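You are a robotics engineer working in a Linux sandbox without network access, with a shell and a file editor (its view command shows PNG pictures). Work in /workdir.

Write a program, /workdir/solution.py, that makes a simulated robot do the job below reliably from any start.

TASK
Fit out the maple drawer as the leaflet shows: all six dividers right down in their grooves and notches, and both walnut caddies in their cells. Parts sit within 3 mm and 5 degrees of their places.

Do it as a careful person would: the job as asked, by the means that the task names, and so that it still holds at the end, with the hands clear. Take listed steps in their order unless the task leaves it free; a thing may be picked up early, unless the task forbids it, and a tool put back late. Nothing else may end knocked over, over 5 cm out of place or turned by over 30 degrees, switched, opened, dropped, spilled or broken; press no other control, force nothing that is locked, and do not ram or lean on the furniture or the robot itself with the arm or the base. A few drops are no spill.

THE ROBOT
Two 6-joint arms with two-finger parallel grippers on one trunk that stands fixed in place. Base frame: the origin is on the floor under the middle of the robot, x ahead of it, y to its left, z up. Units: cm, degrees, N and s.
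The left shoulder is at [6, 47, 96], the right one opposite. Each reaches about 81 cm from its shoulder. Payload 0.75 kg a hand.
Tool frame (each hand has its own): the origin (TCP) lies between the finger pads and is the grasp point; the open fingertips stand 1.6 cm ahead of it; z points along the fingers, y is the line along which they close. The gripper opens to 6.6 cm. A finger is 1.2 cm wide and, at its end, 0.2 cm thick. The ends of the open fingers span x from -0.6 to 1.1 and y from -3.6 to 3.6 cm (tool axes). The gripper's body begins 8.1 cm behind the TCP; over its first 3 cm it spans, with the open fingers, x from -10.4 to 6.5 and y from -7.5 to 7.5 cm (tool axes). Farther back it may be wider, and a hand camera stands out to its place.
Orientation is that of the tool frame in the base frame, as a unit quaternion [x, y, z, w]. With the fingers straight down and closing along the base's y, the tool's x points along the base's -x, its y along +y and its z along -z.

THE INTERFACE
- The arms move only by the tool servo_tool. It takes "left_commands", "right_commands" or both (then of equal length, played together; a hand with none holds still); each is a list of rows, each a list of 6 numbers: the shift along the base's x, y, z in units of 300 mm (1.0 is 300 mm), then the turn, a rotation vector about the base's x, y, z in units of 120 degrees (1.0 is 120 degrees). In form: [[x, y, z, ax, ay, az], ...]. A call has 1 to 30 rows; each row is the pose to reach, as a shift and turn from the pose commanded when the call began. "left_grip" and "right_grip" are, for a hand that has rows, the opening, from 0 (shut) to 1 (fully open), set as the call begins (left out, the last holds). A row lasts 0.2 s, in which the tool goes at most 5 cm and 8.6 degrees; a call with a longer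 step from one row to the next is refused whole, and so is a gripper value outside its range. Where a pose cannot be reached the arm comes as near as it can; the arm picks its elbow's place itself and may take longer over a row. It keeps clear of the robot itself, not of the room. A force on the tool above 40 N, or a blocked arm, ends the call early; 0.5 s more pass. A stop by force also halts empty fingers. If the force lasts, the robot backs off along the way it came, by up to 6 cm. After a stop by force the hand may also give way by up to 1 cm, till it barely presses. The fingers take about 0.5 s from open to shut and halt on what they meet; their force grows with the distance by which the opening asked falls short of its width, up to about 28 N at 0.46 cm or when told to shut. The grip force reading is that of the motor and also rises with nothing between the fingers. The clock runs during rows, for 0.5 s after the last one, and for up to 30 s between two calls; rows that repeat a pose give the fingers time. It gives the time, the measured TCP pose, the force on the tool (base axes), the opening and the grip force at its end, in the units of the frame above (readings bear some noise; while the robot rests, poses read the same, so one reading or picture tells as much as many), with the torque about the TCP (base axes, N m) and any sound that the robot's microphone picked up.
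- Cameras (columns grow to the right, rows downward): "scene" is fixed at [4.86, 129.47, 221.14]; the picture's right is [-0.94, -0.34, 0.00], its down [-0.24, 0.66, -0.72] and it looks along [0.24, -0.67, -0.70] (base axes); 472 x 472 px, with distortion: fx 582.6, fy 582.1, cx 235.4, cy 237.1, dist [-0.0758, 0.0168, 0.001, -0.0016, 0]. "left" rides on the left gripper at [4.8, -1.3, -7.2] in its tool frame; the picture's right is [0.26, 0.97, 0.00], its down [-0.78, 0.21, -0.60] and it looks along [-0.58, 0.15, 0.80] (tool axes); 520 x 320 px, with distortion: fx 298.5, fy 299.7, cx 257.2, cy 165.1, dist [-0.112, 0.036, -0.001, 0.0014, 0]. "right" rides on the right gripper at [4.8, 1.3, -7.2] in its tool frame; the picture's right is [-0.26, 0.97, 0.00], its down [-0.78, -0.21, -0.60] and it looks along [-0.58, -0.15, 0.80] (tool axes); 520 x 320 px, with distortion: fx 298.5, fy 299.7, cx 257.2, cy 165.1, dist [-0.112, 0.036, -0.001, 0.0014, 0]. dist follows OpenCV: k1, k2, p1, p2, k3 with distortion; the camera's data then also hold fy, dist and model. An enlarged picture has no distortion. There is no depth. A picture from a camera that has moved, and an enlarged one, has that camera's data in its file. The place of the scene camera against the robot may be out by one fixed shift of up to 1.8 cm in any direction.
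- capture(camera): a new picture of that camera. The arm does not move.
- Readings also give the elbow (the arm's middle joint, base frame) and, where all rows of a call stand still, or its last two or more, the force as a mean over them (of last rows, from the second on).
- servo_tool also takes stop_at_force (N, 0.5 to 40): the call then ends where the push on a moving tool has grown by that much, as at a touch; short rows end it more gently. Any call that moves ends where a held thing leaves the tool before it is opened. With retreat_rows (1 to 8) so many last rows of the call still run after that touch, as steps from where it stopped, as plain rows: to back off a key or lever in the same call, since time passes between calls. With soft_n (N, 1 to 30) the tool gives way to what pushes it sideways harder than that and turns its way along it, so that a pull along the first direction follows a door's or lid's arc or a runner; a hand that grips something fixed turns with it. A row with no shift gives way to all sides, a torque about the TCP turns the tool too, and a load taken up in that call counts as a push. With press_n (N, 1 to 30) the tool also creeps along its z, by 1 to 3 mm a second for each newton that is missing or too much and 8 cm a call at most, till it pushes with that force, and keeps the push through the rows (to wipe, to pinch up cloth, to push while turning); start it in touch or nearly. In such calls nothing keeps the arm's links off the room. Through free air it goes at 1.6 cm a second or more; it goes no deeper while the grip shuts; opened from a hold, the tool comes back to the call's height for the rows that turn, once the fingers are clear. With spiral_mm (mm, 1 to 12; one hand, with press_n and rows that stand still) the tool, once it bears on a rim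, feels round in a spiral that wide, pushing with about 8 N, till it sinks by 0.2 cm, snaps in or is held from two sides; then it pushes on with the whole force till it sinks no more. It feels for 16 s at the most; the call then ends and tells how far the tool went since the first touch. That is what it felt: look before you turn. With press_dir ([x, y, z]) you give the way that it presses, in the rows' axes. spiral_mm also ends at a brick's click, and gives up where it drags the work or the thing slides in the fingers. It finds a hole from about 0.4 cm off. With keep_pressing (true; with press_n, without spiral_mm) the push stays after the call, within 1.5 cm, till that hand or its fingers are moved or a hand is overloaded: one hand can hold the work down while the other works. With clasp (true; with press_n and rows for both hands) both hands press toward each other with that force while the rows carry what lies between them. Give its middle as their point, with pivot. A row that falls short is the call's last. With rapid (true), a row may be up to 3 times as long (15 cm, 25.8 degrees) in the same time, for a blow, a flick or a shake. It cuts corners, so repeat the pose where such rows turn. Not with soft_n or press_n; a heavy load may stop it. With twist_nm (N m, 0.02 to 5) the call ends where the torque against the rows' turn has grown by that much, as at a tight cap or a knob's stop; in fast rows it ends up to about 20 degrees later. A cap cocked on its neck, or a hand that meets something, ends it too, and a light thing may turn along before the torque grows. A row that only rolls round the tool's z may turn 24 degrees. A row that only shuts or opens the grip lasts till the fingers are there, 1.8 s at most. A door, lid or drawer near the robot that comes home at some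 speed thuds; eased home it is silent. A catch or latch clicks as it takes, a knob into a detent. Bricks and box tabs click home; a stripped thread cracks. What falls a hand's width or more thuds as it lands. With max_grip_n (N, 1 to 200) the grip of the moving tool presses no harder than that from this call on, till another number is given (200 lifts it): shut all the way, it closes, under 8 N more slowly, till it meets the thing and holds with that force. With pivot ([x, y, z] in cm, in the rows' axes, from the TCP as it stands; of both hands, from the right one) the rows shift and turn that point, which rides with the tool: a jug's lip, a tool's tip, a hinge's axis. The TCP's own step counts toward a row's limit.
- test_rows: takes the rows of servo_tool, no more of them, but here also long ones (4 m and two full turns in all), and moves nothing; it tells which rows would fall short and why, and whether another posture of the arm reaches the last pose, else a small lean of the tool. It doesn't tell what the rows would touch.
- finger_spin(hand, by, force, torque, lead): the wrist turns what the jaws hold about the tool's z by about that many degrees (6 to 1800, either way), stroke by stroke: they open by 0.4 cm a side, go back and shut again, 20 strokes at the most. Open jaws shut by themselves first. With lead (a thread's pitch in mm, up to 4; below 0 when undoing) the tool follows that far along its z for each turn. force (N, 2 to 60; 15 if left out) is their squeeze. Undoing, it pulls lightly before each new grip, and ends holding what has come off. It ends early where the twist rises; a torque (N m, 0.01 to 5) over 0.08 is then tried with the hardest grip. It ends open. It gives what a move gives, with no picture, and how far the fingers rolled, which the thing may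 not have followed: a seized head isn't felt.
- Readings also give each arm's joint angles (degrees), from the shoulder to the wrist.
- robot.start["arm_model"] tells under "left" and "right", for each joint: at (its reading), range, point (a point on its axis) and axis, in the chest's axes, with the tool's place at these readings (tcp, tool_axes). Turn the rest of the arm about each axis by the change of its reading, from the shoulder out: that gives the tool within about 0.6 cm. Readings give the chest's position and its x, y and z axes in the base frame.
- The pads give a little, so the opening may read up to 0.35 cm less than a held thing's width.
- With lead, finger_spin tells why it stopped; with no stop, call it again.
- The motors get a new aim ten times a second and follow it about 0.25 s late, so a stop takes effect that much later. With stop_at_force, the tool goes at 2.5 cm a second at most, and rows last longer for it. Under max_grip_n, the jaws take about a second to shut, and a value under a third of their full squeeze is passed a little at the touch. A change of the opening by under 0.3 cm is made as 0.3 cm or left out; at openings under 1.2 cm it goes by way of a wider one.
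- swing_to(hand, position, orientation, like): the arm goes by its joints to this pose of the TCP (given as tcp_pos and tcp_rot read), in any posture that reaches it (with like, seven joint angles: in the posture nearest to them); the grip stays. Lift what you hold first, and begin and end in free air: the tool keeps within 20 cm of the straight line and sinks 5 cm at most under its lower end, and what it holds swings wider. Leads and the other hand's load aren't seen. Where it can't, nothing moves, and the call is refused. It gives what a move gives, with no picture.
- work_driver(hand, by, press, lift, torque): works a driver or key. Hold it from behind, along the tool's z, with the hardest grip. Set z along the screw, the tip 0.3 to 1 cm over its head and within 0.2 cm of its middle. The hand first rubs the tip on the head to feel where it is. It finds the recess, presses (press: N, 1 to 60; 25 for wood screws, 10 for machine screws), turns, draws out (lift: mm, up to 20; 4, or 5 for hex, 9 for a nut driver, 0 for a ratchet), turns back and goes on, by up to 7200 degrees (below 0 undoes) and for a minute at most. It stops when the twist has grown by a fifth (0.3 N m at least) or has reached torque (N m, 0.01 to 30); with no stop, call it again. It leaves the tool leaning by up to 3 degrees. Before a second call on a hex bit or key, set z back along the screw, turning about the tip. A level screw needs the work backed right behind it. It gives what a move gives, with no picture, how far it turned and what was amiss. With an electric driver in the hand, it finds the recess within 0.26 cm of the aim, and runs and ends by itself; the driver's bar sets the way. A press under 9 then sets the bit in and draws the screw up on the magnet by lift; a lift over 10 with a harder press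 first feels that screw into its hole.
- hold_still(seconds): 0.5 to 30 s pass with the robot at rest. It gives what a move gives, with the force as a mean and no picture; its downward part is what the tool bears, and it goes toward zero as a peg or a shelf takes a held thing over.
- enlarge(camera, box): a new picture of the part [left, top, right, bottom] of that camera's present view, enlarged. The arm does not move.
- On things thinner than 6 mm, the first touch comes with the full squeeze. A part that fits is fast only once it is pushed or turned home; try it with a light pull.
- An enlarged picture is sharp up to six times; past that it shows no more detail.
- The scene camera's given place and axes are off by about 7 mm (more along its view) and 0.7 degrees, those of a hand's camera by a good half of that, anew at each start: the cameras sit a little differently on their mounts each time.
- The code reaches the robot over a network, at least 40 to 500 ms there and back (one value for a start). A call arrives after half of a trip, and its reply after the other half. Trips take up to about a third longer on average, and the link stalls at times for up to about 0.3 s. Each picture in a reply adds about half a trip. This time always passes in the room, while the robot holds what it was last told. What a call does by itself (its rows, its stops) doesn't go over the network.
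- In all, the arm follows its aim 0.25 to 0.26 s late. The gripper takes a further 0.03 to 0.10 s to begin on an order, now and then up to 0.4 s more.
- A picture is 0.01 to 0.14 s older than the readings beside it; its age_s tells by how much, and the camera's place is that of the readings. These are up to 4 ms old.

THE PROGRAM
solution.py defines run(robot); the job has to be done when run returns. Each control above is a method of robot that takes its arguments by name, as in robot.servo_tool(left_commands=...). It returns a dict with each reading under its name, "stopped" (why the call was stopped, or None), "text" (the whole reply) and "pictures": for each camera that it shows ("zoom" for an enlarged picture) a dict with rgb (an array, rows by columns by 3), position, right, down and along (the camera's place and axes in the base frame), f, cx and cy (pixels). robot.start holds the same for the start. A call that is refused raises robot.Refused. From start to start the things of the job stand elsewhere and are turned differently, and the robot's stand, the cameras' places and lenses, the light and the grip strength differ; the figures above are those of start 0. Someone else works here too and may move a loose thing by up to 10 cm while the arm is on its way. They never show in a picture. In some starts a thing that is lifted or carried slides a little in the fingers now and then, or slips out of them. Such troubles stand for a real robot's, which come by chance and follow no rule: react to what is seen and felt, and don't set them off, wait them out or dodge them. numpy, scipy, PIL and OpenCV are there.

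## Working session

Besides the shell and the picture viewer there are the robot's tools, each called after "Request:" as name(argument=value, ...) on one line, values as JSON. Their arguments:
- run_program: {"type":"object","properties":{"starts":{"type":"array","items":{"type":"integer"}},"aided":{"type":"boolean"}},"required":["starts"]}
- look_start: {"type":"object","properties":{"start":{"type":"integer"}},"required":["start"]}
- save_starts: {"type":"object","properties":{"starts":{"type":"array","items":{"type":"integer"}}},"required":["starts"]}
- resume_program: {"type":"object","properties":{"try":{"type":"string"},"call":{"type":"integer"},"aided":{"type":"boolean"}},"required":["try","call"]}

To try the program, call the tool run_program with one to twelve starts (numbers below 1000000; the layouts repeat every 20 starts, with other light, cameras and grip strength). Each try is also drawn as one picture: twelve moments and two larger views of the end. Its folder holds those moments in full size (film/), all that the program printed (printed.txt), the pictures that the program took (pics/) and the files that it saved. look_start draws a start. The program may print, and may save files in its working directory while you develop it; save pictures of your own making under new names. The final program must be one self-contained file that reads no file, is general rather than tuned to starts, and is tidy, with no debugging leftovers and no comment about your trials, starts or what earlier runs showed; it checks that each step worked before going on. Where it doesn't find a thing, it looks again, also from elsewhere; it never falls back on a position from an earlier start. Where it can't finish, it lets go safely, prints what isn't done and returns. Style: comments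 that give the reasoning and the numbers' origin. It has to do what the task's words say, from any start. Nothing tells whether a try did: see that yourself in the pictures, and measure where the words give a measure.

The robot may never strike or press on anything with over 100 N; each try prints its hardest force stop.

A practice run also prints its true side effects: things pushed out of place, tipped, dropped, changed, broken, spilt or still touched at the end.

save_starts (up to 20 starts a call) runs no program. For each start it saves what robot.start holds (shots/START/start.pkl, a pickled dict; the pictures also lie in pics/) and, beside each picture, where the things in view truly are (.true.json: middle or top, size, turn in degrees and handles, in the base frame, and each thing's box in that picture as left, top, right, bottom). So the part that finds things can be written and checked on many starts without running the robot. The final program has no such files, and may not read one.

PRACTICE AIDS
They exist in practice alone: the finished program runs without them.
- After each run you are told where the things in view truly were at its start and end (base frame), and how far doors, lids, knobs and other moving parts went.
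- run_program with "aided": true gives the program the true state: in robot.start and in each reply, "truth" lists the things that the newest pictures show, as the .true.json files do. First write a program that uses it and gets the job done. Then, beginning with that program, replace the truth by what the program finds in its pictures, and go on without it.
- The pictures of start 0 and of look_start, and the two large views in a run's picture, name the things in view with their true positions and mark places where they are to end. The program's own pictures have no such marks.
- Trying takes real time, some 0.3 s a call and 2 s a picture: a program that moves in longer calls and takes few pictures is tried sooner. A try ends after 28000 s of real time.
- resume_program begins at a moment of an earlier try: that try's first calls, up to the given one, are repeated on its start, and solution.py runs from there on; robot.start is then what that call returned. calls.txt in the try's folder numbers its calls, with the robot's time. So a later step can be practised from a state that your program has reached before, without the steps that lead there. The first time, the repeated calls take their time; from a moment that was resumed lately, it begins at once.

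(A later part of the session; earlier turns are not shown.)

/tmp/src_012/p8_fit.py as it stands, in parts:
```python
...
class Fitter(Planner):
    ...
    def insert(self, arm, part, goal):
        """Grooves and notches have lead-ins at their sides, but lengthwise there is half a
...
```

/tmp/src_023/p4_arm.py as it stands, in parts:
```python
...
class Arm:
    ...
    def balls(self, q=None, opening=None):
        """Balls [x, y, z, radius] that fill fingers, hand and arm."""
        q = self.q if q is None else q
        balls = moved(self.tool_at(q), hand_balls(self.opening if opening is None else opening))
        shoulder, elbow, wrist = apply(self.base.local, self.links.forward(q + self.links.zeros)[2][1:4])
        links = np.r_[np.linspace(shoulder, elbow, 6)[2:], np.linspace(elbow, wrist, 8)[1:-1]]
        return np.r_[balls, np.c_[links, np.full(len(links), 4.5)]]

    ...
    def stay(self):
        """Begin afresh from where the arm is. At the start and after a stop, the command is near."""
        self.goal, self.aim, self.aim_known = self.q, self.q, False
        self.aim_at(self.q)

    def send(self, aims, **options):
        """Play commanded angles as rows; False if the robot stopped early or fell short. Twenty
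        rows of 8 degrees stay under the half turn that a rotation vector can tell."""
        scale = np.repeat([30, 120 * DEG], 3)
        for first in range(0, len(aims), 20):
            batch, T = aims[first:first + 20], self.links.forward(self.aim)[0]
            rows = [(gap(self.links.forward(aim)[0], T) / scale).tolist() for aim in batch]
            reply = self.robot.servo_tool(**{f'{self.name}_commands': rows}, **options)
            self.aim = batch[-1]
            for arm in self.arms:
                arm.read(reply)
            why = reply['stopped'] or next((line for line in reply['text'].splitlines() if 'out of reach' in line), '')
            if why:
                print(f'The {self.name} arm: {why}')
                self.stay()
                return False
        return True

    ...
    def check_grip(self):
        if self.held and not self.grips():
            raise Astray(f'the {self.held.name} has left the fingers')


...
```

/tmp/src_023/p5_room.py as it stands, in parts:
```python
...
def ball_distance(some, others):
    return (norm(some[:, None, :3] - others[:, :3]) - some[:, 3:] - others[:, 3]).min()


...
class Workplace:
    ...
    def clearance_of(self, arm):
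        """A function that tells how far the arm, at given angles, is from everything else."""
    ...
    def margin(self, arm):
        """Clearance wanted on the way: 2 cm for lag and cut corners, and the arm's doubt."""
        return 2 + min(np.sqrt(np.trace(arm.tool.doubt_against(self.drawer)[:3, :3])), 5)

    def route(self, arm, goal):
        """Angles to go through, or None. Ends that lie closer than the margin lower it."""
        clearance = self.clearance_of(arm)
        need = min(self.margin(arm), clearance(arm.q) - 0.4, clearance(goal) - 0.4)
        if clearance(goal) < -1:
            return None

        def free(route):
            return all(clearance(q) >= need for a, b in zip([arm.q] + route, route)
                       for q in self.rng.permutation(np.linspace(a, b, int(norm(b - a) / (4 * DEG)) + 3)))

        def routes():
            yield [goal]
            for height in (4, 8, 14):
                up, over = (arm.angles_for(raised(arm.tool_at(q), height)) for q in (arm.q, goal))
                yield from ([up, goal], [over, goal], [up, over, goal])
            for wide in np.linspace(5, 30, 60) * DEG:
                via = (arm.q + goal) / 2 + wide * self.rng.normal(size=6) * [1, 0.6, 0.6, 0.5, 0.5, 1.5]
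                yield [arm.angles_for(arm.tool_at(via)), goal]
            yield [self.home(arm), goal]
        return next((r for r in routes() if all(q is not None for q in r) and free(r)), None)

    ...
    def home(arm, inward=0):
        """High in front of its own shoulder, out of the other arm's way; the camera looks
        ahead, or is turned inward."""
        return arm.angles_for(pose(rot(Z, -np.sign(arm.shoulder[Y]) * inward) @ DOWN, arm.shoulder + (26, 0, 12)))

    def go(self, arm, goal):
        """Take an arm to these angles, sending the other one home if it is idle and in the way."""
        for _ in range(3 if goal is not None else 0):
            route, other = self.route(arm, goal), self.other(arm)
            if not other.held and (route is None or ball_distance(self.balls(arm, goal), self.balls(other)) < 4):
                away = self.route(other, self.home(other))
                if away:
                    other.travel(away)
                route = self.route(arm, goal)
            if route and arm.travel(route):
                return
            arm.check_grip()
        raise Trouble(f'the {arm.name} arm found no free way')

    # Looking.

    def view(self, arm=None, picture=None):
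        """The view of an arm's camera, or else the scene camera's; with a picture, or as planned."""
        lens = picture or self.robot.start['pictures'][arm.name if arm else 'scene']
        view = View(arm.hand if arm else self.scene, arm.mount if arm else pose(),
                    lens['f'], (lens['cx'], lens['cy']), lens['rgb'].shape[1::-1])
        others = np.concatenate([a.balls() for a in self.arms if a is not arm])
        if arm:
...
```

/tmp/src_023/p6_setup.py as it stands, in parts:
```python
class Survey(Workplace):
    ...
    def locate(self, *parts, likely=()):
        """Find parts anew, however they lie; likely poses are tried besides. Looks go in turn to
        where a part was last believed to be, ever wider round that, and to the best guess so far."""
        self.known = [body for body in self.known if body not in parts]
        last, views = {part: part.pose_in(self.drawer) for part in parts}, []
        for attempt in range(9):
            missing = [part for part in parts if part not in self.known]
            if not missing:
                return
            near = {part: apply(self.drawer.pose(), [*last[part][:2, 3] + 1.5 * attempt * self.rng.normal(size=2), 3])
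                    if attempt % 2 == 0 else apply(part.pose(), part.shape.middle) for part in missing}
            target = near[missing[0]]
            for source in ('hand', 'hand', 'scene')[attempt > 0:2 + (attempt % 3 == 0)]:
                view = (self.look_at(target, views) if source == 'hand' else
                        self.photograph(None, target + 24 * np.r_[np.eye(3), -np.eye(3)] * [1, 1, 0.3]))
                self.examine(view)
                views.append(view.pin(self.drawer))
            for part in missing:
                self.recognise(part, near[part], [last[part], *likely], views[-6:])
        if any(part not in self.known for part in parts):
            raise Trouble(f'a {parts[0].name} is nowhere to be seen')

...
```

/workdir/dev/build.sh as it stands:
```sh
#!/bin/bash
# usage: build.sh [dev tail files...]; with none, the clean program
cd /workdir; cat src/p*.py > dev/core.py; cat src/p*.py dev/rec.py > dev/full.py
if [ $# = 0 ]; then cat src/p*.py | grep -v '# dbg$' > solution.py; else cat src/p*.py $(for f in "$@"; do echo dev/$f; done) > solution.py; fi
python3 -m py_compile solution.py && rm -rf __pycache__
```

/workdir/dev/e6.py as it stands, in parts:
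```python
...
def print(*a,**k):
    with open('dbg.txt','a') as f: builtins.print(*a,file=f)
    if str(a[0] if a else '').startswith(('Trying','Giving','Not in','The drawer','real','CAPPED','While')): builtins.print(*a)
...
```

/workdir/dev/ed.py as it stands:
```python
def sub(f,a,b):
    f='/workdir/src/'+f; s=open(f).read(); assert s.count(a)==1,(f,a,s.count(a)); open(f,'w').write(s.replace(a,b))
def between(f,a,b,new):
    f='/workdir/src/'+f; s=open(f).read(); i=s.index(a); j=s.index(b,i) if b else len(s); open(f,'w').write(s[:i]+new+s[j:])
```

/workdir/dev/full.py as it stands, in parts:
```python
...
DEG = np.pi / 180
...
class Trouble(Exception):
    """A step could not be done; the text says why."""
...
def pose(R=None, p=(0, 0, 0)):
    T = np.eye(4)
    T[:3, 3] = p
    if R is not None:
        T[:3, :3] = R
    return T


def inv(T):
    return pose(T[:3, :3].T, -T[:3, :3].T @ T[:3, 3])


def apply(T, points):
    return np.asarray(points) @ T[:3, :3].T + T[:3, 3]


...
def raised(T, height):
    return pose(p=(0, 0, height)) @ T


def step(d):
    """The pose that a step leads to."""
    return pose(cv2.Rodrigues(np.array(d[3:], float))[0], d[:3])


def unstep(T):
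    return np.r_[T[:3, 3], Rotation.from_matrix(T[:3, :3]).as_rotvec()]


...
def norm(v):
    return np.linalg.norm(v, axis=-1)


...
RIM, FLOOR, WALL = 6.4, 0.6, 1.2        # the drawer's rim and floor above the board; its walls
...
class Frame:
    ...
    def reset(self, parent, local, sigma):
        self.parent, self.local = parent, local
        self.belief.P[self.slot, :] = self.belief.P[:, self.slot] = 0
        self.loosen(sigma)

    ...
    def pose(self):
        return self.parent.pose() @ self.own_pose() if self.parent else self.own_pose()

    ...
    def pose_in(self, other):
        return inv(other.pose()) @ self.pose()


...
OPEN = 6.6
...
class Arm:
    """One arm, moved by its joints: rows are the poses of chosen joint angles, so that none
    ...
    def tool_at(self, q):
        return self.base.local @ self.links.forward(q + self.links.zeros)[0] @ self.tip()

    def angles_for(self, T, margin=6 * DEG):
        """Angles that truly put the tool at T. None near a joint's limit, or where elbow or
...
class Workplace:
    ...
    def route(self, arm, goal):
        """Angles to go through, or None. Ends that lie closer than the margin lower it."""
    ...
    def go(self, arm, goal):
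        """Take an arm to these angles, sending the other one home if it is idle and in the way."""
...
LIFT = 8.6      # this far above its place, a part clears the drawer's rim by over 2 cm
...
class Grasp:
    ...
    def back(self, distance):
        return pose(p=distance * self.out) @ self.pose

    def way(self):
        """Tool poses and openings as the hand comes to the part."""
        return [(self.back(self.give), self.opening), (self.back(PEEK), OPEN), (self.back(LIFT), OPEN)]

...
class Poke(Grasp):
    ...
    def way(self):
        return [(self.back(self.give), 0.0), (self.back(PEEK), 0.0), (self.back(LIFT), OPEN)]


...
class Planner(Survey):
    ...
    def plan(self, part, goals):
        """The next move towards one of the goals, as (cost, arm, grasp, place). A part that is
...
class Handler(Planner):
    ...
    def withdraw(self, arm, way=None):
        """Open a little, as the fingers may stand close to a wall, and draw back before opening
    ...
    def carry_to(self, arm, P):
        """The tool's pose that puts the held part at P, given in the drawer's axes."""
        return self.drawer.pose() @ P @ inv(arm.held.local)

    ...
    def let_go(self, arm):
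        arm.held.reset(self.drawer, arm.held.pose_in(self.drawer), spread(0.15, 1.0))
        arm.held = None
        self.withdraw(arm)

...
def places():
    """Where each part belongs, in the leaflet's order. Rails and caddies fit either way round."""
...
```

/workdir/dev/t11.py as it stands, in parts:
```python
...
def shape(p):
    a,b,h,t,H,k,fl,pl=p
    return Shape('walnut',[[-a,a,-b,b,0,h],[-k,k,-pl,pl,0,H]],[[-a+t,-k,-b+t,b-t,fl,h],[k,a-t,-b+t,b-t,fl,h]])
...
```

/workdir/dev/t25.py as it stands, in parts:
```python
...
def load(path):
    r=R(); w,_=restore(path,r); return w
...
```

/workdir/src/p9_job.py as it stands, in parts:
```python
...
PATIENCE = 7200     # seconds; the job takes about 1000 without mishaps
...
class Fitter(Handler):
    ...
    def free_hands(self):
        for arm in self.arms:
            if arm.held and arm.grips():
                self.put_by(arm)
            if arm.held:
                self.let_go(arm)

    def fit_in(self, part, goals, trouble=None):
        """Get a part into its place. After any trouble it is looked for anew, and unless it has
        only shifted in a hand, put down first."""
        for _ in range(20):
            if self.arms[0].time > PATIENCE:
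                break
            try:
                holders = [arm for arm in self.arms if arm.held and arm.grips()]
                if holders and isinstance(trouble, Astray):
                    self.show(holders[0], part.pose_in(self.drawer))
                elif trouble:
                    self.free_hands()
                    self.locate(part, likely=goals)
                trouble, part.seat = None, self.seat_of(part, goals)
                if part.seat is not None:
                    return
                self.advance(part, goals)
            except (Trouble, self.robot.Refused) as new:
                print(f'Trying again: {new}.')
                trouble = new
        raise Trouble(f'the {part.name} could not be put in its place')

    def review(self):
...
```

```bash
cd /workdir; cat src/p1_model.py | sed -n 1,125p; cat dev/t25.py | head -30
```

```text
# ---------------------------------------------------------------- the kit
# Kit axes: origin under the drawer's middle, x to its back, y to its left. A part's
# origin is under its middle, with x along its length. Sizes are measured on the parts.

TABLE, BOARD = 74.0, 1.2                # the table's height, the board's thickness
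RIM, FLOOR, WALL = 6.4, 0.6, 1.2        # the drawer's rim and floor above the board; its walls
HALF_X, HALF_Y = 13.5, 16.5             # the drawer's outside
SLOT, GROOVE, NOTCH = 0.72, 0.4, 2.6    # width of grooves and notches; their depths
THICK, TALL = 0.6, 5.0                  # a divider's section
BACK_RAIL, FRONT_RAIL = 6.1, -4.1       # x of the grooves in the side walls
INNER, OUTER = 5.1, 10.2                # y of the cross and of the short dividers
SHORT_AT = -7.6                         # x of a short divider's middle
CELL = (9.35, 10.35)                    # middle of the back left cell


class Shape:
    """Boxes [x0, x1, y0, y1, z0, z1] with others cut out of them, and the edges of that."""

    def __init__(self, wood, solid, cut=()):
        self.wood = wood
        every = np.array(list(solid) + list(cut), float).reshape(-1, 3, 2)
        grid = [np.unique(every[:, a].round(4)) for a in range(3)]
        cells = np.meshgrid(*[(g[1:] + g[:-1]) / 2 for g in grid], indexing='ij')
        full = np.zeros(cells[0].shape, bool)
        for k, box in enumerate(every):
            inside = [(c > lo) & (c < hi) for c, (lo, hi) in zip(cells, box)]
            full[np.all(inside, 0)] = k < len(solid)
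        self.boxes = np.array([[[g[i] for g, i in zip(grid, corner)] for corner in box]
                               for box in self._merge(full)])
        self.low, self.high = self.boxes[:, 0].min(0), self.boxes[:, 1].max(0)
        self.corners = np.array(list(itertools.product(*zip(self.low, self.high))))
        self.hulls = [self.corners]     # boxes in which to look for its colour
        self.middle, self.half = every[0].mean(1), np.ptp(every[0], axis=1) / 2     # of its main box
        self.flips = self.about_middle([np.eye(3)] + [rot(axis, np.pi) for axis in (X, Y, Z)])     # alike in outline
        # Points 1.2 mm apart along the edges, short of the corners, which are eased.
        points, along, edge = [], [], []
        for k, (a, b) in enumerate(self._creases(full, grid)):
            n = max(1, int((norm(b - a) - 0.4) / 0.12))
            points.append((a + b) / 2 + np.outer(np.arange(n) - (n - 1) / 2, unit(b - a)) * 0.12)
            along += [unit(b - a)] * n
            edge += [k] * n
        self.points, self.along, self.edge = np.concatenate(points), np.array(along), np.array(edge)

    def about_middle(self, turns):
        return [pose(R, self.middle - R @ self.middle) for R in turns]

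    @staticmethod
    def _merge(full):
        """Few large boxes of cells that cover the full ones."""
        left = full.copy()
        while left.any():
            low = np.argwhere(left)[0]
            high = low + 1
            for a in (Z, Y, X):
                grow = np.eye(3, dtype=int)[a]
                while high[a] < full.shape[a] and full[tuple(map(slice, low, high + grow))].all():
                    high = high + grow
            left[tuple(map(slice, low, high))] = False
            yield low, high

    @staticmethod
    def _creases(full, grid):
        """An edge runs where one or three of the four cells round a grid line are full."""
        for a in range(3):
            b, c = (a + 1) % 3, (a + 2) % 3
            F = np.pad(full.transpose(a, b, c), 1).astype(int)
            code = F[:, :-1, :-1] + 2 * F[:, 1:, :-1] + 4 * F[:, :-1, 1:] + 8 * F[:, 1:, 1:]
            code[~np.isin(code, (1, 2, 4, 8, 7, 11, 13, 14))] = 0
            for j, k in np.argwhere(code.any(0)):
                breaks = np.flatnonzero(np.diff(code[:, j, k]))
                for first, last in zip(breaks, breaks[1:]):
                    if code[last, j, k]:
                        ends = np.zeros((2, 3))
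                        ends[:, a], ends[:, b], ends[:, c] = grid[a][[first, last]], grid[b][j], grid[c][k]
                        yield ends


def drawer_shape():
    x, y, h = HALF_X - WALL, HALF_Y - WALL, SLOT / 2
    cut = [[-x, x, -y, y]]
    cut += [[at - h, at + h, -y - GROOVE, y + GROOVE] for at in (BACK_RAIL, FRONT_RAIL)]
    cut += [[-x - GROOVE, x + GROOVE, at - h, at + h] for at in (-INNER, INNER)]
    cut += [[-x - GROOVE, 0, at - h, at + h] for at in (-OUTER, OUTER)]
    return Shape('maple', [[-HALF_X, HALF_X, -HALF_Y, HALF_Y, 0, RIM]], [c + [FLOOR, RIM] for c in cut])


def divider_shape(length, notches, open_upward):
    across, heights = [-THICK / 2, THICK / 2], [TALL - NOTCH, TALL] if open_upward else [0, NOTCH]
    return Shape('cherry', [[-length / 2, length / 2] + across + [0, TALL]],
                 [[at - SLOT / 2, at + SLOT / 2] + across + heights for at in notches])


def caddy_shape():
    """Its x runs along the raised partition, by which it is held like a divider."""
    shape = Shape('walnut', [[-2.8, 2.8, -4.65, 4.65, 0, 4.6], [-2.4, 2.4, -0.4, 0.4, 0, 5.6]],
                  [[-2.4, 2.4, -4.25, -0.4, 0.4, 4.6], [-2.4, 2.4, 0.4, 4.25, 0.4, 4.6]])
    # The open top counts twice, as the sides are easily taken for shadows.
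    shape.hulls = [shape.corners.clip((-9, -9, bottom), (9, 9, 4.6)) for bottom in (0, 4.5)]
    shape.flips = shape.about_middle([rot(Y, k * np.pi / 2) for k in range(4)])
    return shape


# The dividers stand along x in racks on the board: kind, y of the rack, x of its blocks.
RACKS = [('two-notch divider', 28.0, 8.5), ('four-notch divider', 22.5, 8.5),
         ('cross divider', -22.5, 8.5), ('cross divider', -28.0, 8.5),
         ('short divider', -33.5, 2.5), ('short divider', -39.0, 2.5)]


def board_shape():
    blocks = [[sx * x - 0.8, sx * x + 0.8] + sorted([y + sy * 0.35, y + sy * 1.15]) + [0, 1.2]
              for _, y, x in RACKS for sx in (-1, 1) for sy in (-1, 1)]
    return Shape('board', [[-16, 16, -44, 44, -BOARD, 0]] + blocks)


SHAPES = {'board': board_shape(),
          'drawer': drawer_shape(),
          'two-notch divider': divider_shape(31.3, (-INNER, INNER), True),
          'four-notch divider': divider_shape(31.3, (-OUTER, -INNER, INNER, OUTER), True),
          'cross divider': divider_shape(25.3, (FRONT_RAIL, BACK_RAIL), False),
          'short divider': divider_shape(10.1, (FRONT_RAIL - SHORT_AT,), False),
          'caddy': caddy_shape()}


from full import *
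import sys
class R: 
    start=None; calls=[]
def load(path):
    r=R(); w,_=restore(path,r); return w
if __name__=='__main__':
  for run in ('013_start20','013_start32'):
    w=load(f'../runs/{run}/state_0.pkl'); K=w.drawer.pose(); part=w.parts[0]
    print(run,unstep(K))
    for arm in w.arms:
        print(arm.name,'zeros',arm.links.zeros/DEG,'lim',(arm.links.limits/DEG).round().tolist(),arm.links.lengths,arm.links.crank/DEG)
        for along in (6,7.5,9,10.5,12,13):
            row=[]
            for lean in (30,35,40,45,50,55,60):
                best=None
                for s in (1,-1):
                  for flip in (0,np.pi):
                    G=pose(rot(Y,s*lean*DEG)@rot(Z,flip)@DOWN,(s*along,0,4))@pose(p=(-0.4,0,0))
                    T=K@places()[0][0]@G
                    qs=[arm.angles_for(raised(T,h),-20*DEG) for h in (0,LIFT)]
                    if all(q is not None for q in qs):
                        b=(min(min(q[2],q[2]+arm.links.zeros[2])-arm.links.crank for q in qs)/DEG,min(min(q[4],q[4]+arm.links.zeros[4]) for q in qs)/DEG)
                        if best is None or b>best: best=b
                row.append('%3.0f/%3.0f'%best if best else '   -   ')
            print('  ',along,*row)
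```

```bash
cd /workdir; cat dev/ed.py; ls runs/023_start58/*.pkl runs/022_start73/*.pkl | head -30; ls -d runs/02[0-3]*; grep -v '^  look\|^   colour\|^@' runs/023_start58/dbg.txt | head -40 | cut -c1-200; df -h /workdir | tail -1
```

```text
def sub(f,a,b):
    f='/workdir/src/'+f; s=open(f).read(); assert s.count(a)==1,(f,a,s.count(a)); open(f,'w').write(s.replace(a,b))
def between(f,a,b,new):
    f='/workdir/src/'+f; s=open(f).read(); i=s.index(a); j=s.index(b,i) if b else len(s); open(f,'w').write(s[:i]+new+s[j:])
runs/022_start73/leaf.pkl
runs/023_start58/lag.pkl
runs/023_start58/rec_10.pkl
runs/023_start58/rec_11.pkl
runs/023_start58/rec_12.pkl
runs/023_start58/rec_13.pkl
runs/023_start58/rec_14.pkl
runs/023_start58/rec_15.pkl
runs/023_start58/rec_16.pkl
runs/023_start58/rec_17.pkl
runs/023_start58/rec_18.pkl
runs/023_start58/rec_19.pkl
runs/023_start58/rec_20.pkl
runs/023_start58/rec_21.pkl
runs/023_start58/rec_22.pkl
runs/023_start58/rec_23.pkl
runs/023_start58/rec_24.pkl
runs/023_start58/rec_25.pkl
runs/023_start58/rec_26.pkl
runs/023_start58/rec_27.pkl
runs/023_start58/rec_28.pkl
runs/023_start58/rec_29.pkl
runs/023_start58/rec_3.pkl
runs/023_start58/rec_4.pkl
runs/023_start58/rec_5.pkl
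runs/023_start58/rec_6.pkl
runs/023_start58/rec_7.pkl
runs/023_start58/rec_8.pkl
runs/023_start58/rec_9.pkl
runs/023_start58/state_0.pkl
runs/020_start40
runs/020_start41
runs/020_start42
runs/020_start44
runs/020_start46
runs/020_start48
runs/020_start51
runs/020_start52
runs/020_start56
runs/020_start58
runs/020_start67
runs/020_start77
runs/021_start100
runs/021_start101
runs/021_start102
runs/021_start103
runs/021_start104
runs/021_start105
runs/021_start106
runs/021_start107
runs/021_start108
runs/021_start109
runs/021_start110
runs/021_start111
runs/022_start60
runs/022_start61
runs/022_start62
runs/022_start63
runs/022_start64
runs/022_start65
runs/022_start66
runs/022_start68
runs/022_start69
runs/022_start71
runs/022_start73
runs/022_start79
runs/023_start42
runs/023_start52
runs/023_start58
runs/023_start67
runs/023_start80
runs/023_start81
runs/023_start84
runs/023_start86
runs/023_start88
runs/023_start91
runs/023_start93
runs/023_start96
leaflet [29.48 -8.72 -1.2   0.    0.   -5.35] 2.326970534891327
   edges 72 3 of 3 [43.39 35.2  77.53] xyz [ -0.48  -0.39 -30.24] [-166.   69.  -43.  -38.  -49.   68.  -44.  -38.  -49.   63.  -52.  -36.  -46.   69.  -42.  -42.  -48.   72.   71.   71.   63.  -45.]
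   truth [42.8, 35.7, 78.0] 60.0 0 [75.2, 80.8] rec 1 drawer [52.07 -2.02 75.18]
   edges 82 3 of 3 [60.94 39.52 77.51] xyz [  0.21  -0.17 -52.15] [-165.   79.  -37.  -26.  -49.   81.  -37.  -25.  -49.   76.   10.  -30.  -49.   79.  -49.  -24.  -40.   82.   79.   81.   82.  -38.]
   truth [60.3, 40.0, 78.0] 38.0 0 [75.2, 80.8] rec 2 drawer [52.07 -2.02 75.18]
kit [52.06 -2.04 75.17  0.    0.   -0.  ]
checkpoint 0 at call 60
two-notch divider cost 12.5 left [-9.47  0.    4.28] [ 0.71  0.   -0.71] 0.6 [6.1 0.  0.6] from [-0.01 27.99 -0.02] daring 0.0 60
   opening 0.52 [ 1.98 -0.22 -0.45 -0.42  0.07  0.39]
The left arm: stopped in row 5 (left hand): the held thing left the tool; the commanded pose is now the measured one
Trying again: the two-notch divider has left the fingers.
   edges 86 3 of 3 [51.4  23.26 76.75] xyz [86.5  -0.47  0.15] [-150.  -32.  -31.   86.   34.   33.   82.   81.   37.   33.   69.   83.   40.   31.   76.   82.   36.   21.   68.   82.   74.   78.   80
   truth [50.9, 23.8, 76.7] 0.0 90 [76.4, 77.0] rec 3 drawer [51.99 -2.05 75.2 ]
two-notch divider cost 10.5 left [17.33  1.21  1.79] [ 0.45 -0.8   0.41] 0.0 [-9.62 27.78  1.38] from [-0.62 27.81  1.38] daring 0.0 79
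   edges 106 3 of 3 [44.03 23.26 76.73] xyz [90.17 -0.07  0.18] [ 19. 105.  48.  49.  96. 106.  49.  49.  96. 106.  48.  49.  95. 105.  48.  49.  95. 106. 106. 106. 106.  96.]
   truth [43.6, 23.8, 76.7] 0.0 90 [76.4, 77.0] rec 4 drawer [51.97 -2.02 75.19]
two-notch divider cost 10.3 left [-9.9  0.4  2.5] [ 0. -1.  0.] 5.0 None from [-7.95 27.78  1.54] daring 0.0 94
   opening 4.88 [ 0.5   0.08  1.48  0.06  0.13 -0.03]
   flips [159.  99.  96. 157.]
two-notch divider cost 6.5 right [7.83 0.   3.77] [-0.57  0.   -0.82] 0.6 [6.1 0.  0.6] from [-8.01 27.69  9.86] daring 0.0 110
   rendezvous 3.6340503164466864 2144 [58.03 -8.43 89.27]
   opening 0.52 [-0.97 -0.05  2.55 -0.11  0.12  0.35]
   flips [135.  95.  94. 133.]
   left at [ 0.29 -0.22  0.03  0.11 -0.15 -0.01]
checkpoint 1 at call 165
four-notch divider cost 1.6 left [-1.89  0.    4.17] [ 0.42  0.   -0.91] 0.6 [-4.1  0.   0.6] from [-0.   22.49 -0.01] daring 0.0 165
   opening 0.52 [ 0.17  0.07  0.45  0.31 -0.07 -0.18]
While practising: drop of four-notch divider at 0.39 call 174
Trying again: the four-notch divider has left the fingers.
   edges -0 0 of 3 [ 25.77  -1.37 113.16] xyz [ -9.19  -6.61 -50.13] [   -0.  -146.  -116. -1017. -1016. -1014. -1011. -1373. -1377. -1377. -1373. -1575. -1582. -1582. -1581. -1567. -1569. -1572. -156
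   truth [26.1, -6.1, 2.3] 58.0 28 [0.0, 4.7] rec 5 drawer [52.36 -2.3  74.84]
   edges -52 0 of 4 [ 25.58  -1.25 112.93] xyz [ -9.31  -6.58 -51.12] [  -54.  -185.  -146. -1873. -1882. -1882. -1882. -1441. -1445. -1446. -1447.  -866.  -861.  -867.  -867.  -624.  -630.  -631.  -6
   truth [26.1, -6.1, 2.3] 58.0 28 [0.0, 4.7] rec 6 drawer [52.35 -2.3  74.84]
   edges -52 0 of 5 [ 25.53  -1.24 112.93] xyz [ -9.3   -6.59 -51.08] [  -54.  -266.  -250. -1235. -1241. -1242. -1242.  -803.  -806.  -806.  -805.  -877.  -876.  -881.  -881.  -609.  -613.  -615.  -6
   truth [26.1, -6.1, 2.3] 59.0 28 [0.0, 4.7] rec 7 drawer [52.3  -2.27 74.84]
   edges -162 0 of 6 [ 25.83  -1.41 113.42] xyz [ -9.15  -6.28 -50.7 ] [-162. -268. -257. -977. -981. -981. -980. -924. -927. -926. -926. -861. -860. -860. -863. -799. -801. -804. -803. -166. -265. -2
   truth [26.1, -6.1, 2.3] 59.0 28 [0.0, 4.7] rec 8 drawer [52.27 -2.29 74.84]
   edges -162 0 of 6 [ 25.82  -1.42 113.42] xyz [ -9.15  -6.28 -50.7 ] [ -162.  -268.  -253. -1777. -1782. -1782. -1779. -1900. -1902. -1903. -1900. -2131. -2136. -2135. -2132. -2059. -2063. -2062. -2
   truth [26.1, -6.1, 2.3] 59.0 28 [0.0, 4.7] rec 9 drawer [52.26 -2.3  74.84]
   edges -195 0 of 6 [47.98 -2.31 77.9 ] xyz [  0.2    0.62 -91.08] [ -214.  -233.  -195. -2051. -2019. -1984. -2026.  -506.  -505.  -504.  -501. -1879. -1902. -1888. -1864.  -406.  -405.  -403.  -403
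/dev/vda        252G   12G   70G  14% /
```

```bash
cd /workdir; dev/build.sh rec.py e6.py; cat > dev/troute.py <<'EOF'
from full import *
import sys, glob, builtins
from t25 import load
import full
full.print=lambda *a,**k:None
def exposure(w,arm,route):
    B=inv(w.board.pose()); qs=np.concatenate([np.linspace(a,b,20) for a,b in zip([arm.q]+route,route)])
    p=np.array([apply(B@arm.tool_at(q)@arm.held.local,arm.held.shape.middle) for q in qs])
    return p[:,0].min(),p[:,0].max(),p[:,2].max(),norm(np.diff(p,axis=0)).sum()
class Moves(Exception): pass
def travel(self,route):
    LOG.append((self,route,exposure(W,self,route) if self.held else None)); self.links.q=route[-1]; self.goal=self.aim=route[-1]; return True
Arm.travel=travel
Arm.check_grip=lambda s:None
for d in sorted(glob.glob('../runs/023_*')):
  for k in range(8):
    try: W=w=load(f'{d}/state_{k}.pkl')
    except Exception as e: continue
    goals=places()[k]; part=w.parts[k]; LOG=[]
    if k==6: part=min(w.caddies,key=lambda c:w.plan(c,goals)[0])
    cost,*move=w.plan(part,goals)
    if not move: continue
    arm,grasp,place=move
    if place is None: continue
    w.go(arm,arm.angles_for(part.pose()@grasp.back(LIFT)))
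    T=part.pose()@grasp.pose; arm.links.q=arm.angles_for(raised(T,LIFT)); arm.opening=grasp.width
    part.reset(arm.tool,inv(grasp.pose),np.zeros(6)); arm.held=part; LOG=[]; t=time.time()
    try: w.go(arm,arm.angles_for(w.carry_to(arm,raised(place,RIM+2.8-place[Z,3]))))
    except Trouble as e: builtins.print(d,k,e); continue
    builtins.print(d[-2:],k,arm.name,'other moved' if len(LOG)>1 else '           ',len(LOG[-1][1]),np.round(LOG[-1][2]),f'{time.time()-t:.1f}s',flush=True)
EOF
cd dev; time python3 troute.py > /tmp/troute0.txt; cat /tmp/troute0.txt
```

```text
42 0 left             1 [-0.  7. 12. 30.] 0.0s
42 1 left other moved 1 [-4.  1. 12. 23.] 0.1s
42 2 right             2 [ 0.  2. 15. 27.] 0.1s
42 3 right other moved 1 [-0.  3. 12. 24.] 0.1s
42 4 right other moved 1 [ 0.  5. 13. 35.] 0.1s
42 5 right             1 [-8.  1. 12. 31.] 0.0s
42 6 left other moved 2 [ 5. 15. 15. 55.] 0.1s
42 7 left             1 [-8. 10. 13. 38.] 0.0s
52 0 left             2 [-0. 11. 28. 50.] 0.5s
52 1 left other moved 2 [-4.  1. 15. 28.] 1.0s
52 2 right other moved 1 [-0.  4. 13. 30.] 0.1s
52 3 right             1 [-0.  2. 12. 24.] 0.0s
52 4 right             2 [-8.  0. 15. 40.] 0.1s
52 5 right             1 [-8.  0. 12. 30.] 0.0s
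52 6 left             2 [-4.  7. 16. 42.] 0.1s
58 0 left             2 [ 0. 12. 46. 79.] 0.9s
58 1 left other moved 2 [-4.  0. 15. 28.] 0.4s
67 0 left             1 [-0.  8. 12. 30.] 0.0s
67 1 left other moved 1 [-4.  0. 12. 23.] 0.1s
67 2 right other moved 2 [ 0.  2. 15. 27.] 0.1s
67 3 right other moved 1 [ 0.  3. 12. 24.] 0.1s
67 4 right other moved 3 [ 0.  5. 16. 43.] 0.2s
67 5 right             1 [-8.  1. 12. 31.] 0.0s
67 6 left other moved 2 [ 8. 16. 15. 57.] 0.1s
80 0 left other moved 2 [ -0.  21.  59. 127.] 0.7s
80 1 left other moved 2 [-4.  1. 15. 28.] 0.1s
80 2 right other moved 1 [-0.  4. 13. 30.] 0.1s
80 3 right             1 [-0.  2. 12. 24.] 0.0s
80 4 right             2 [-8.  1. 15. 40.] 0.0s
80 5 right             1 [-8.  0. 12. 30.] 0.0s
80 7 left             2 [-5.  9. 16. 38.] 0.1s
81 0 left             2 [ 0.  6. 15. 33.] 0.0s
81 1 left other moved 1 [-4.  1. 12. 24.] 0.1s
81 2 right other moved 1 [ 0.  4. 13. 29.] 0.1s
81 3 right             1 [-0.  2. 12. 24.] 0.0s
81 4 right             1 [-0.  5. 12. 35.] 0.0s
81 5 right             1 [-8.  0. 12. 31.] 0.0s
81 6 left other moved 1 [-4. 16. 12. 39.] 0.1s
81 7 left             1 [-8.  9. 13. 34.] 0.0s
84 0 left             2 [-0.  6. 15. 33.] 0.1s
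84 1 left other moved 1 [-4.  1. 12. 24.] 0.1s
84 2 right             1 [ 0.  4. 13. 29.] 0.0s
84 3 right             1 [-0.  2. 12. 23.] 0.0s
84 4 right other moved 1 [-8.  6. 14. 50.] 0.1s
84 5 right             1 [-8.  1. 12. 31.] 0.0s
84 6 left other moved 1 [-4. 14. 12. 37.] 0.1s
84 7 left             1 [ 3. 10. 12. 28.] 0.0s
86 0 left             1 [-0.  7. 12. 30.] 0.1s
86 1 left other moved 1 [-4.  1. 12. 23.] 0.1s
86 2 left             1 [-0.  4. 13. 30.] 0.0s
86 3 right other moved 1 [-0.  3. 13. 24.] 0.1s
86 4 right             1 [-0.  4. 12. 34.] 0.1s
86 5 right             1 [-8.  1. 12. 31.] 0.0s
86 6 left other moved 1 [ 8. 18. 12. 56.] 0.1s
86 7 left             1 [-6.  9. 12. 31.] 0.1s
88 0 left             1 [ 0.  8. 13. 30.] 0.1s
88 1 left other moved 1 [-4.  1. 12. 23.] 0.1s
88 2 right other moved 1 [-0.  4. 13. 30.] 0.1s
88 3 right             1 [-0.  2. 12. 24.] 0.0s
88 4 right             1 [-0.  5. 13. 36.] 0.0s
88 5 right             1 [-8.  1. 12. 31.] 0.0s
88 6 left other moved 1 [-4. 12. 12. 46.] 0.1s
88 7 left             1 [-6. 10. 13. 36.] 0.0s
91 0 left             2 [-0.  6. 15. 33.] 0.0s
91 1 left other moved 1 [-4.  1. 12. 23.] 0.1s
91 2 right other moved 1 [-0.  3. 12. 29.] 0.1s
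91 3 right             1 [-0.  2. 12. 24.] 0.0s
91 4 right other moved 1 [-8.  5. 13. 49.] 0.1s
91 5 right             1 [-8.  1. 12. 31.] 0.0s
91 6 left other moved 1 [-4.  7. 12. 38.] 0.1s
91 7 left             1 [-6.  9. 13. 36.] 0.1s
93 0 left             1 [-0.  7. 12. 30.] 0.0s
93 1 left other moved 1 [-4.  1. 12. 23.] 0.0s
93 2 left             1 [-0.  3. 14. 29.] 0.0s
93 3 right other moved 1 [-0.  3. 13. 24.] 0.1s
93 4 right             1 [-0.  4. 12. 34.] 0.0s
93 5 right             1 [-8.  1. 12. 31.] 0.0s
93 6 left             3 [ 9. 19. 20. 68.] 0.2s
93 7 left             1 [-6. 10. 12. 37.] 0.0s
96 0 left             2 [-0.  7. 15. 34.] 0.1s
96 1 left other moved 1 [-4.  1. 12. 23.] 0.1s
96 2 right other moved 1 [-0.  4. 14. 29.] 0.1s
96 3 right             1 [-0.  2. 12. 24.] 0.1s
96 4 right             1 [ 0.  5. 13. 35.] 0.0s
96 5 right             1 [-8.  1. 12. 31.] 0.0s
96 6 left other moved 1 [-4. 11. 12. 46.] 0.0s
96 7 left             1 [-8.  9. 13. 37.] 0.0s
real	8m16.601s
user	8m8.234s
sys	0m8.097s
```

```bash
cd /workdir/dev; cat > /tmp/e1.py <<'EOF'
import sys; sys.path.insert(0,'/workdir/dev')
from ed import *
between('p5_room.py',"    def route(self, arm, goal):","    @staticmethod\n    def home",'''    def route(self, arm, goal, detours=True):
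        """Angles to go through, or None. Ends that lie closer than the margin lower it. Short
        detours come first: they stay low over the board, where a part that slips is not lost."""
        clearance = self.clearance_of(arm)
        need = min(self.margin(arm), clearance(arm.q) - 0.4, clearance(goal) - 0.4)
        if clearance(goal) < -1:
            return None

        def along(route, spacing):
            return np.concatenate([np.linspace(a, b, int(norm(b - a) / spacing) + 3)
                                   for a, b in zip([arm.q] + route, route)])

        def length(via):
            places = [arm.tool_at(q) @ (arm.held.local if arm.held else pose()) for q in along([via, goal], 20 * DEG)]
            return norm(np.diff(np.array(places)[:, :3, 3], axis=0)).sum()

        def routes():
            yield [goal]
            for height in (4, 8, 14):
                up, over = (arm.angles_for(raised(arm.tool_at(q), height)) for q in (arm.q, goal))
                yield from ([up, goal], [over, goal], [up, over, goal])
            if detours:
                wide = np.outer(np.geomspace(3, 30, 300 if arm.held else 80) * DEG, [1, 0.6, 0.6, 0.5, 0.5, 1.5])
                vias = [arm.angles_for(arm.tool_at(q), 4 * DEG) for q in self.rng.normal((arm.q + goal) / 2, wide)]
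                yield from ([via, goal] for via in sorted((q for q in vias if q is not None), key=length))
                yield [self.home(arm), goal]

        return next((route for route in routes() if all(q is not None for q in route)
                     and all(clearance(q) >= need for q in self.rng.permutation(along(route, 4 * DEG)))), None)

''')
between('p5_room.py',"    def go(self, arm, goal):","    # Looking.",'''    def go(self, arm, goal):
        """Take an arm to these angles, sending the other one home if it is idle and in the way."""
        other = self.other(arm)
        for _ in range(3 if goal is not None else 0):
            route = self.route(arm, goal, detours=bool(other.held or not arm.held))
            if not other.held and (route is None or ball_distance(self.balls(arm, goal), self.balls(other)) < 4):
                away = self.route(other, self.home(other))
                if away:
                    other.travel(away)
                route = self.route(arm, goal)
            if route and arm.travel(route):
                return
            arm.check_grip()
        raise Trouble(f'the {arm.name} arm found no free way')

''')
sub('p4_arm.py','''            reply = self.robot.servo_tool(**{f'{self.name}_commands': rows}, **options)
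            self.aim = batch[-1]
''','''            try:
                reply = self.robot.servo_tool(**{f'{self.name}_commands': rows}, **options)
            except self.robot.Refused as refusal:
                self.stay()
                raise Trouble(f'the {self.name} arm was refused: {refusal}') from None
            self.aim = batch[-1]
''')
EOF
python3 /tmp/e1.py; cd ..; dev/build.sh rec.py e6.py; cd dev; sed -i "s#sorted(glob.glob('../runs/023_\*'))#['../runs/023_start%s'%s for s in sys.argv[1:]]#; s#for k in range(8):#for k in (0,1,6):#" troute.py; time python3 troute.py 52 58 80 93 67
```

```text
52 0 left other moved 2 [-0.  7. 26. 44.] 1.2s
52 1 left other moved 2 [-4.  1. 15. 28.] 0.1s
52 6 left             2 [-4.  7. 16. 42.] 0.1s
58 0 left other moved 2 [-10.   6.  21.  46.] 1.1s
58 1 left other moved 2 [-4.  0. 15. 28.] 0.1s
80 0 left other moved 2 [-5.  6. 36. 66.] 1.1s
80 1 left other moved 2 [-4.  1. 15. 28.] 0.1s
93 0 left             1 [-0.  7. 12. 30.] 0.0s
93 1 left other moved 1 [-4.  1. 12. 23.] 0.1s
93 6 left             3 [ 9. 19. 20. 68.] 0.1s
67 0 left             1 [-0.  8. 12. 30.] 0.0s
67 1 left other moved 1 [-4.  0. 12. 23.] 0.1s
67 6 left other moved 2 [ 8. 16. 15. 57.] 0.1s
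real	2m21.979s
user	2m16.145s
sys	0m5.661s
```

```bash
cd /workdir/dev; cat > /tmp/e2.py <<'EOF'
import sys; sys.path.insert(0,'/workdir/dev')
from ed import *
sub('p5_room.py','''                up, over = (arm.angles_for(raised(arm.tool_at(q), height)) for q in (arm.q, goal))
                yield from ([up, goal], [over, goal], [up, over, goal])
''','''                up, over = (arm.angles_for(raised(T, height)) for T in (A, B))
                yield from ([up, goal], [over, goal], [up, over, goal])
                for back in (0, 1, 2):      # an even turn along a bow, drawn back where the arm is at full stretch
                    yield [arm.angles_for(pose(p=np.sin(share * np.pi) * height * np.array([-back, 0, 0.7]))
                                          @ A @ step(share * unstep(inv(A) @ B)), 4 * DEG)
                           for share in (0.2, 0.5, 0.8)] + [goal]
''')
sub('p5_room.py','''        clearance = self.clearance_of(arm)
        need = min(''','''        clearance, A, B = self.clearance_of(arm), arm.tool_at(arm.q), arm.tool_at(goal)
        need = min(''')
EOF
python3 /tmp/e2.py; cd ..; dev/build.sh rec.py e6.py; cd dev; sed -i "s#for k in (0,1,6):#for k in (0,):#" troute.py; time python3 troute.py 52 58 80
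```

```text
52 0 left             4 [-0.  7. 14. 31.] 0.1s
58 0 left             4 [ 0.  7. 17. 33.] 0.1s
80 0 left other moved 4 [-0.  7. 17. 34.] 0.1s
real	0m16.119s
user	0m15.939s
sys	0m0.364s
```

```bash
cd /workdir/dev; cat > /tmp/e3.py <<'EOF'
import sys; sys.path.insert(0,'/workdir/dev')
from ed import *
between('p6_setup.py',"            near = {part: apply(self.drawer.pose(), [*last","            target = near[missing[0]]",'''            near = {}
            for part in missing:
                spot = (part.pose_in(self.drawer)[:2, 3] if attempt % 2 else
                        last[part][:2, 3] + 1.5 * attempt * self.rng.normal(size=2))
                near[part] = apply(self.drawer.pose(), [*np.clip(spot, (-22, -55), (30, 55)), 3])   # on the table
''')
sub('p9_job.py','''            if arm.held:
                self.let_go(arm)

''','''            if arm.held:
                self.let_go(arm)
            elif arm.opening < OPEN - 0.5:
                self.withdraw(arm)

''')
sub('p9_job.py','''        for _ in range(20):
            if self.arms[0].time > PATIENCE:
                break
            try:''','''        troubles = collections.Counter()
        for _ in range(24):
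            if self.arms[0].time > PATIENCE or troubles[str(trouble)] > 6:
                break
            try:''')
sub('p9_job.py','''                trouble = new
''','''                trouble = new
                troubles[str(new)] += 1
''')
EOF
python3 /tmp/e3.py; cd ..; ls runs/021_start111 runs/021_start111/film | head -40; cat runs/021_start111/printed.txt; grep -h 'review caddy' runs/023_*/dbg.txt runs/020_*/dbg.txt
```

```text
runs/021_start111:
calls.txt
film.png
printed.txt
solution.py
The drawer is fitted out.
   review caddy 3.0 [ 0.52 -0.57 -0.08  0.25 -0.03 -0.09]
   review caddy 3.0 [-1.85 -0.53 -0.32 -0.06  0.21  0.1 ]
   review caddy 3.0 [-0.24 -0.23 -0.37  0.16  0.39  1.36]
   review caddy 3.0 [ 0.16  0.67 -0.72  0.05  0.53 -0.03]
   review caddy 2.0 [-1.84  0.19 -0.26  0.01  0.31 -0.52]
   review caddy 2.0 [-0.34  0.62 -0.17 -0.03  0.15  0.25]
   review caddy 0.0 [ 0.67 -0.04 -0.27  0.17  0.3  -0.06]
   review caddy 3.0 [-0.14  0.51 -0.14  0.13  0.08 -1.16]
   review caddy 3.0 [-0.97 -0.56 -0.44  0.04  0.45 -0.13]
   review caddy 3.0 [-0.31  0.9  -0.2   0.03  0.31  0.36]
   review caddy 3.0 [-0.55 -0.8  -0.14 -0.24 -0.16 -0.07]
   review caddy 3.0 [ 1.33 -0.47 -0.18  0.08  0.34  0.12]
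   review caddy 3.0 [ 0.32 -0.52 -0.35 -0.18  0.3  -0.27]
   review caddy 3.0 [-0.19 -0.69 -0.51 -0.02  0.5   0.02]
   review caddy 3.0 [ 0.43 -0.17 -0.2  -0.    0.48 -1.24]
   review caddy 3.0 [-1.13 -1.35 -0.22  0.12 -0.22 -0.6 ]
   review caddy 2.0 [-0.59 -0.56 -0.12  0.1   0.15 -0.25]
   review caddy 3.0 [ 0.05  0.11 -0.51 -0.16  0.43 -0.31]
   review caddy 3.0 [-0.06  0.21 -0.25  0.05 -0.06 -0.18]
   review caddy 3.0 [-1.39  0.1  -0.39  0.13  0.31  0.16]
   review caddy 3.0 [-0.01 -0.82 -0.15  0.01  0.19 -0.49]
   review caddy 3.0 [ 0.5   0.69 -0.16  0.04 -0.06 -0.13]
   review caddy 2.0 [ 0.11 -0.96 -0.27  0.03  0.44  0.22]
   review caddy 2.0 [ 0.28 -0.24 -0.14  0.13 -0.   -0.45]
   review caddy 2.0 [ 0.93  0.92 -0.19  0.13  0.34  0.15]
   review caddy 2.0 [-0.27  0.64 -0.4   0.1   0.41  0.16]
   review caddy 2.0 [-1.48  0.86 -0.2  -0.05  0.02  0.36]
   review caddy 3.0 [ 0.55 -0.52 -0.72  0.06  0.49 -0.42]
   review caddy 3.0 [ 0.45 -0.19 -0.52 -0.06  0.47 -0.28]
   review caddy 3.0 [-1.34 -0.68 -0.33  0.03  0.35  0.01]
   review caddy 3.0 [-0.64 -0.49 -0.1   0.16  0.22  0.08]
   review caddy 2.0 [-0.55  0.39 -0.35  0.    0.47 -0.03]
   review caddy 3.0 [ 0.22 -0.42 -0.15 -0.09 -0.18  0.1 ]
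   review caddy 2.0 [-1.48  0.95 -0.39 -0.04  0.47 -0.33]ls: cannot access 'runs/021_start111/film': No such file or directory
```

```bash
cd /workdir; dev/build.sh rec.py e6.py e8.py; cp dev/full.py dev/full24.py; cp -r src /tmp/src_024
```

```text
(no output)
```

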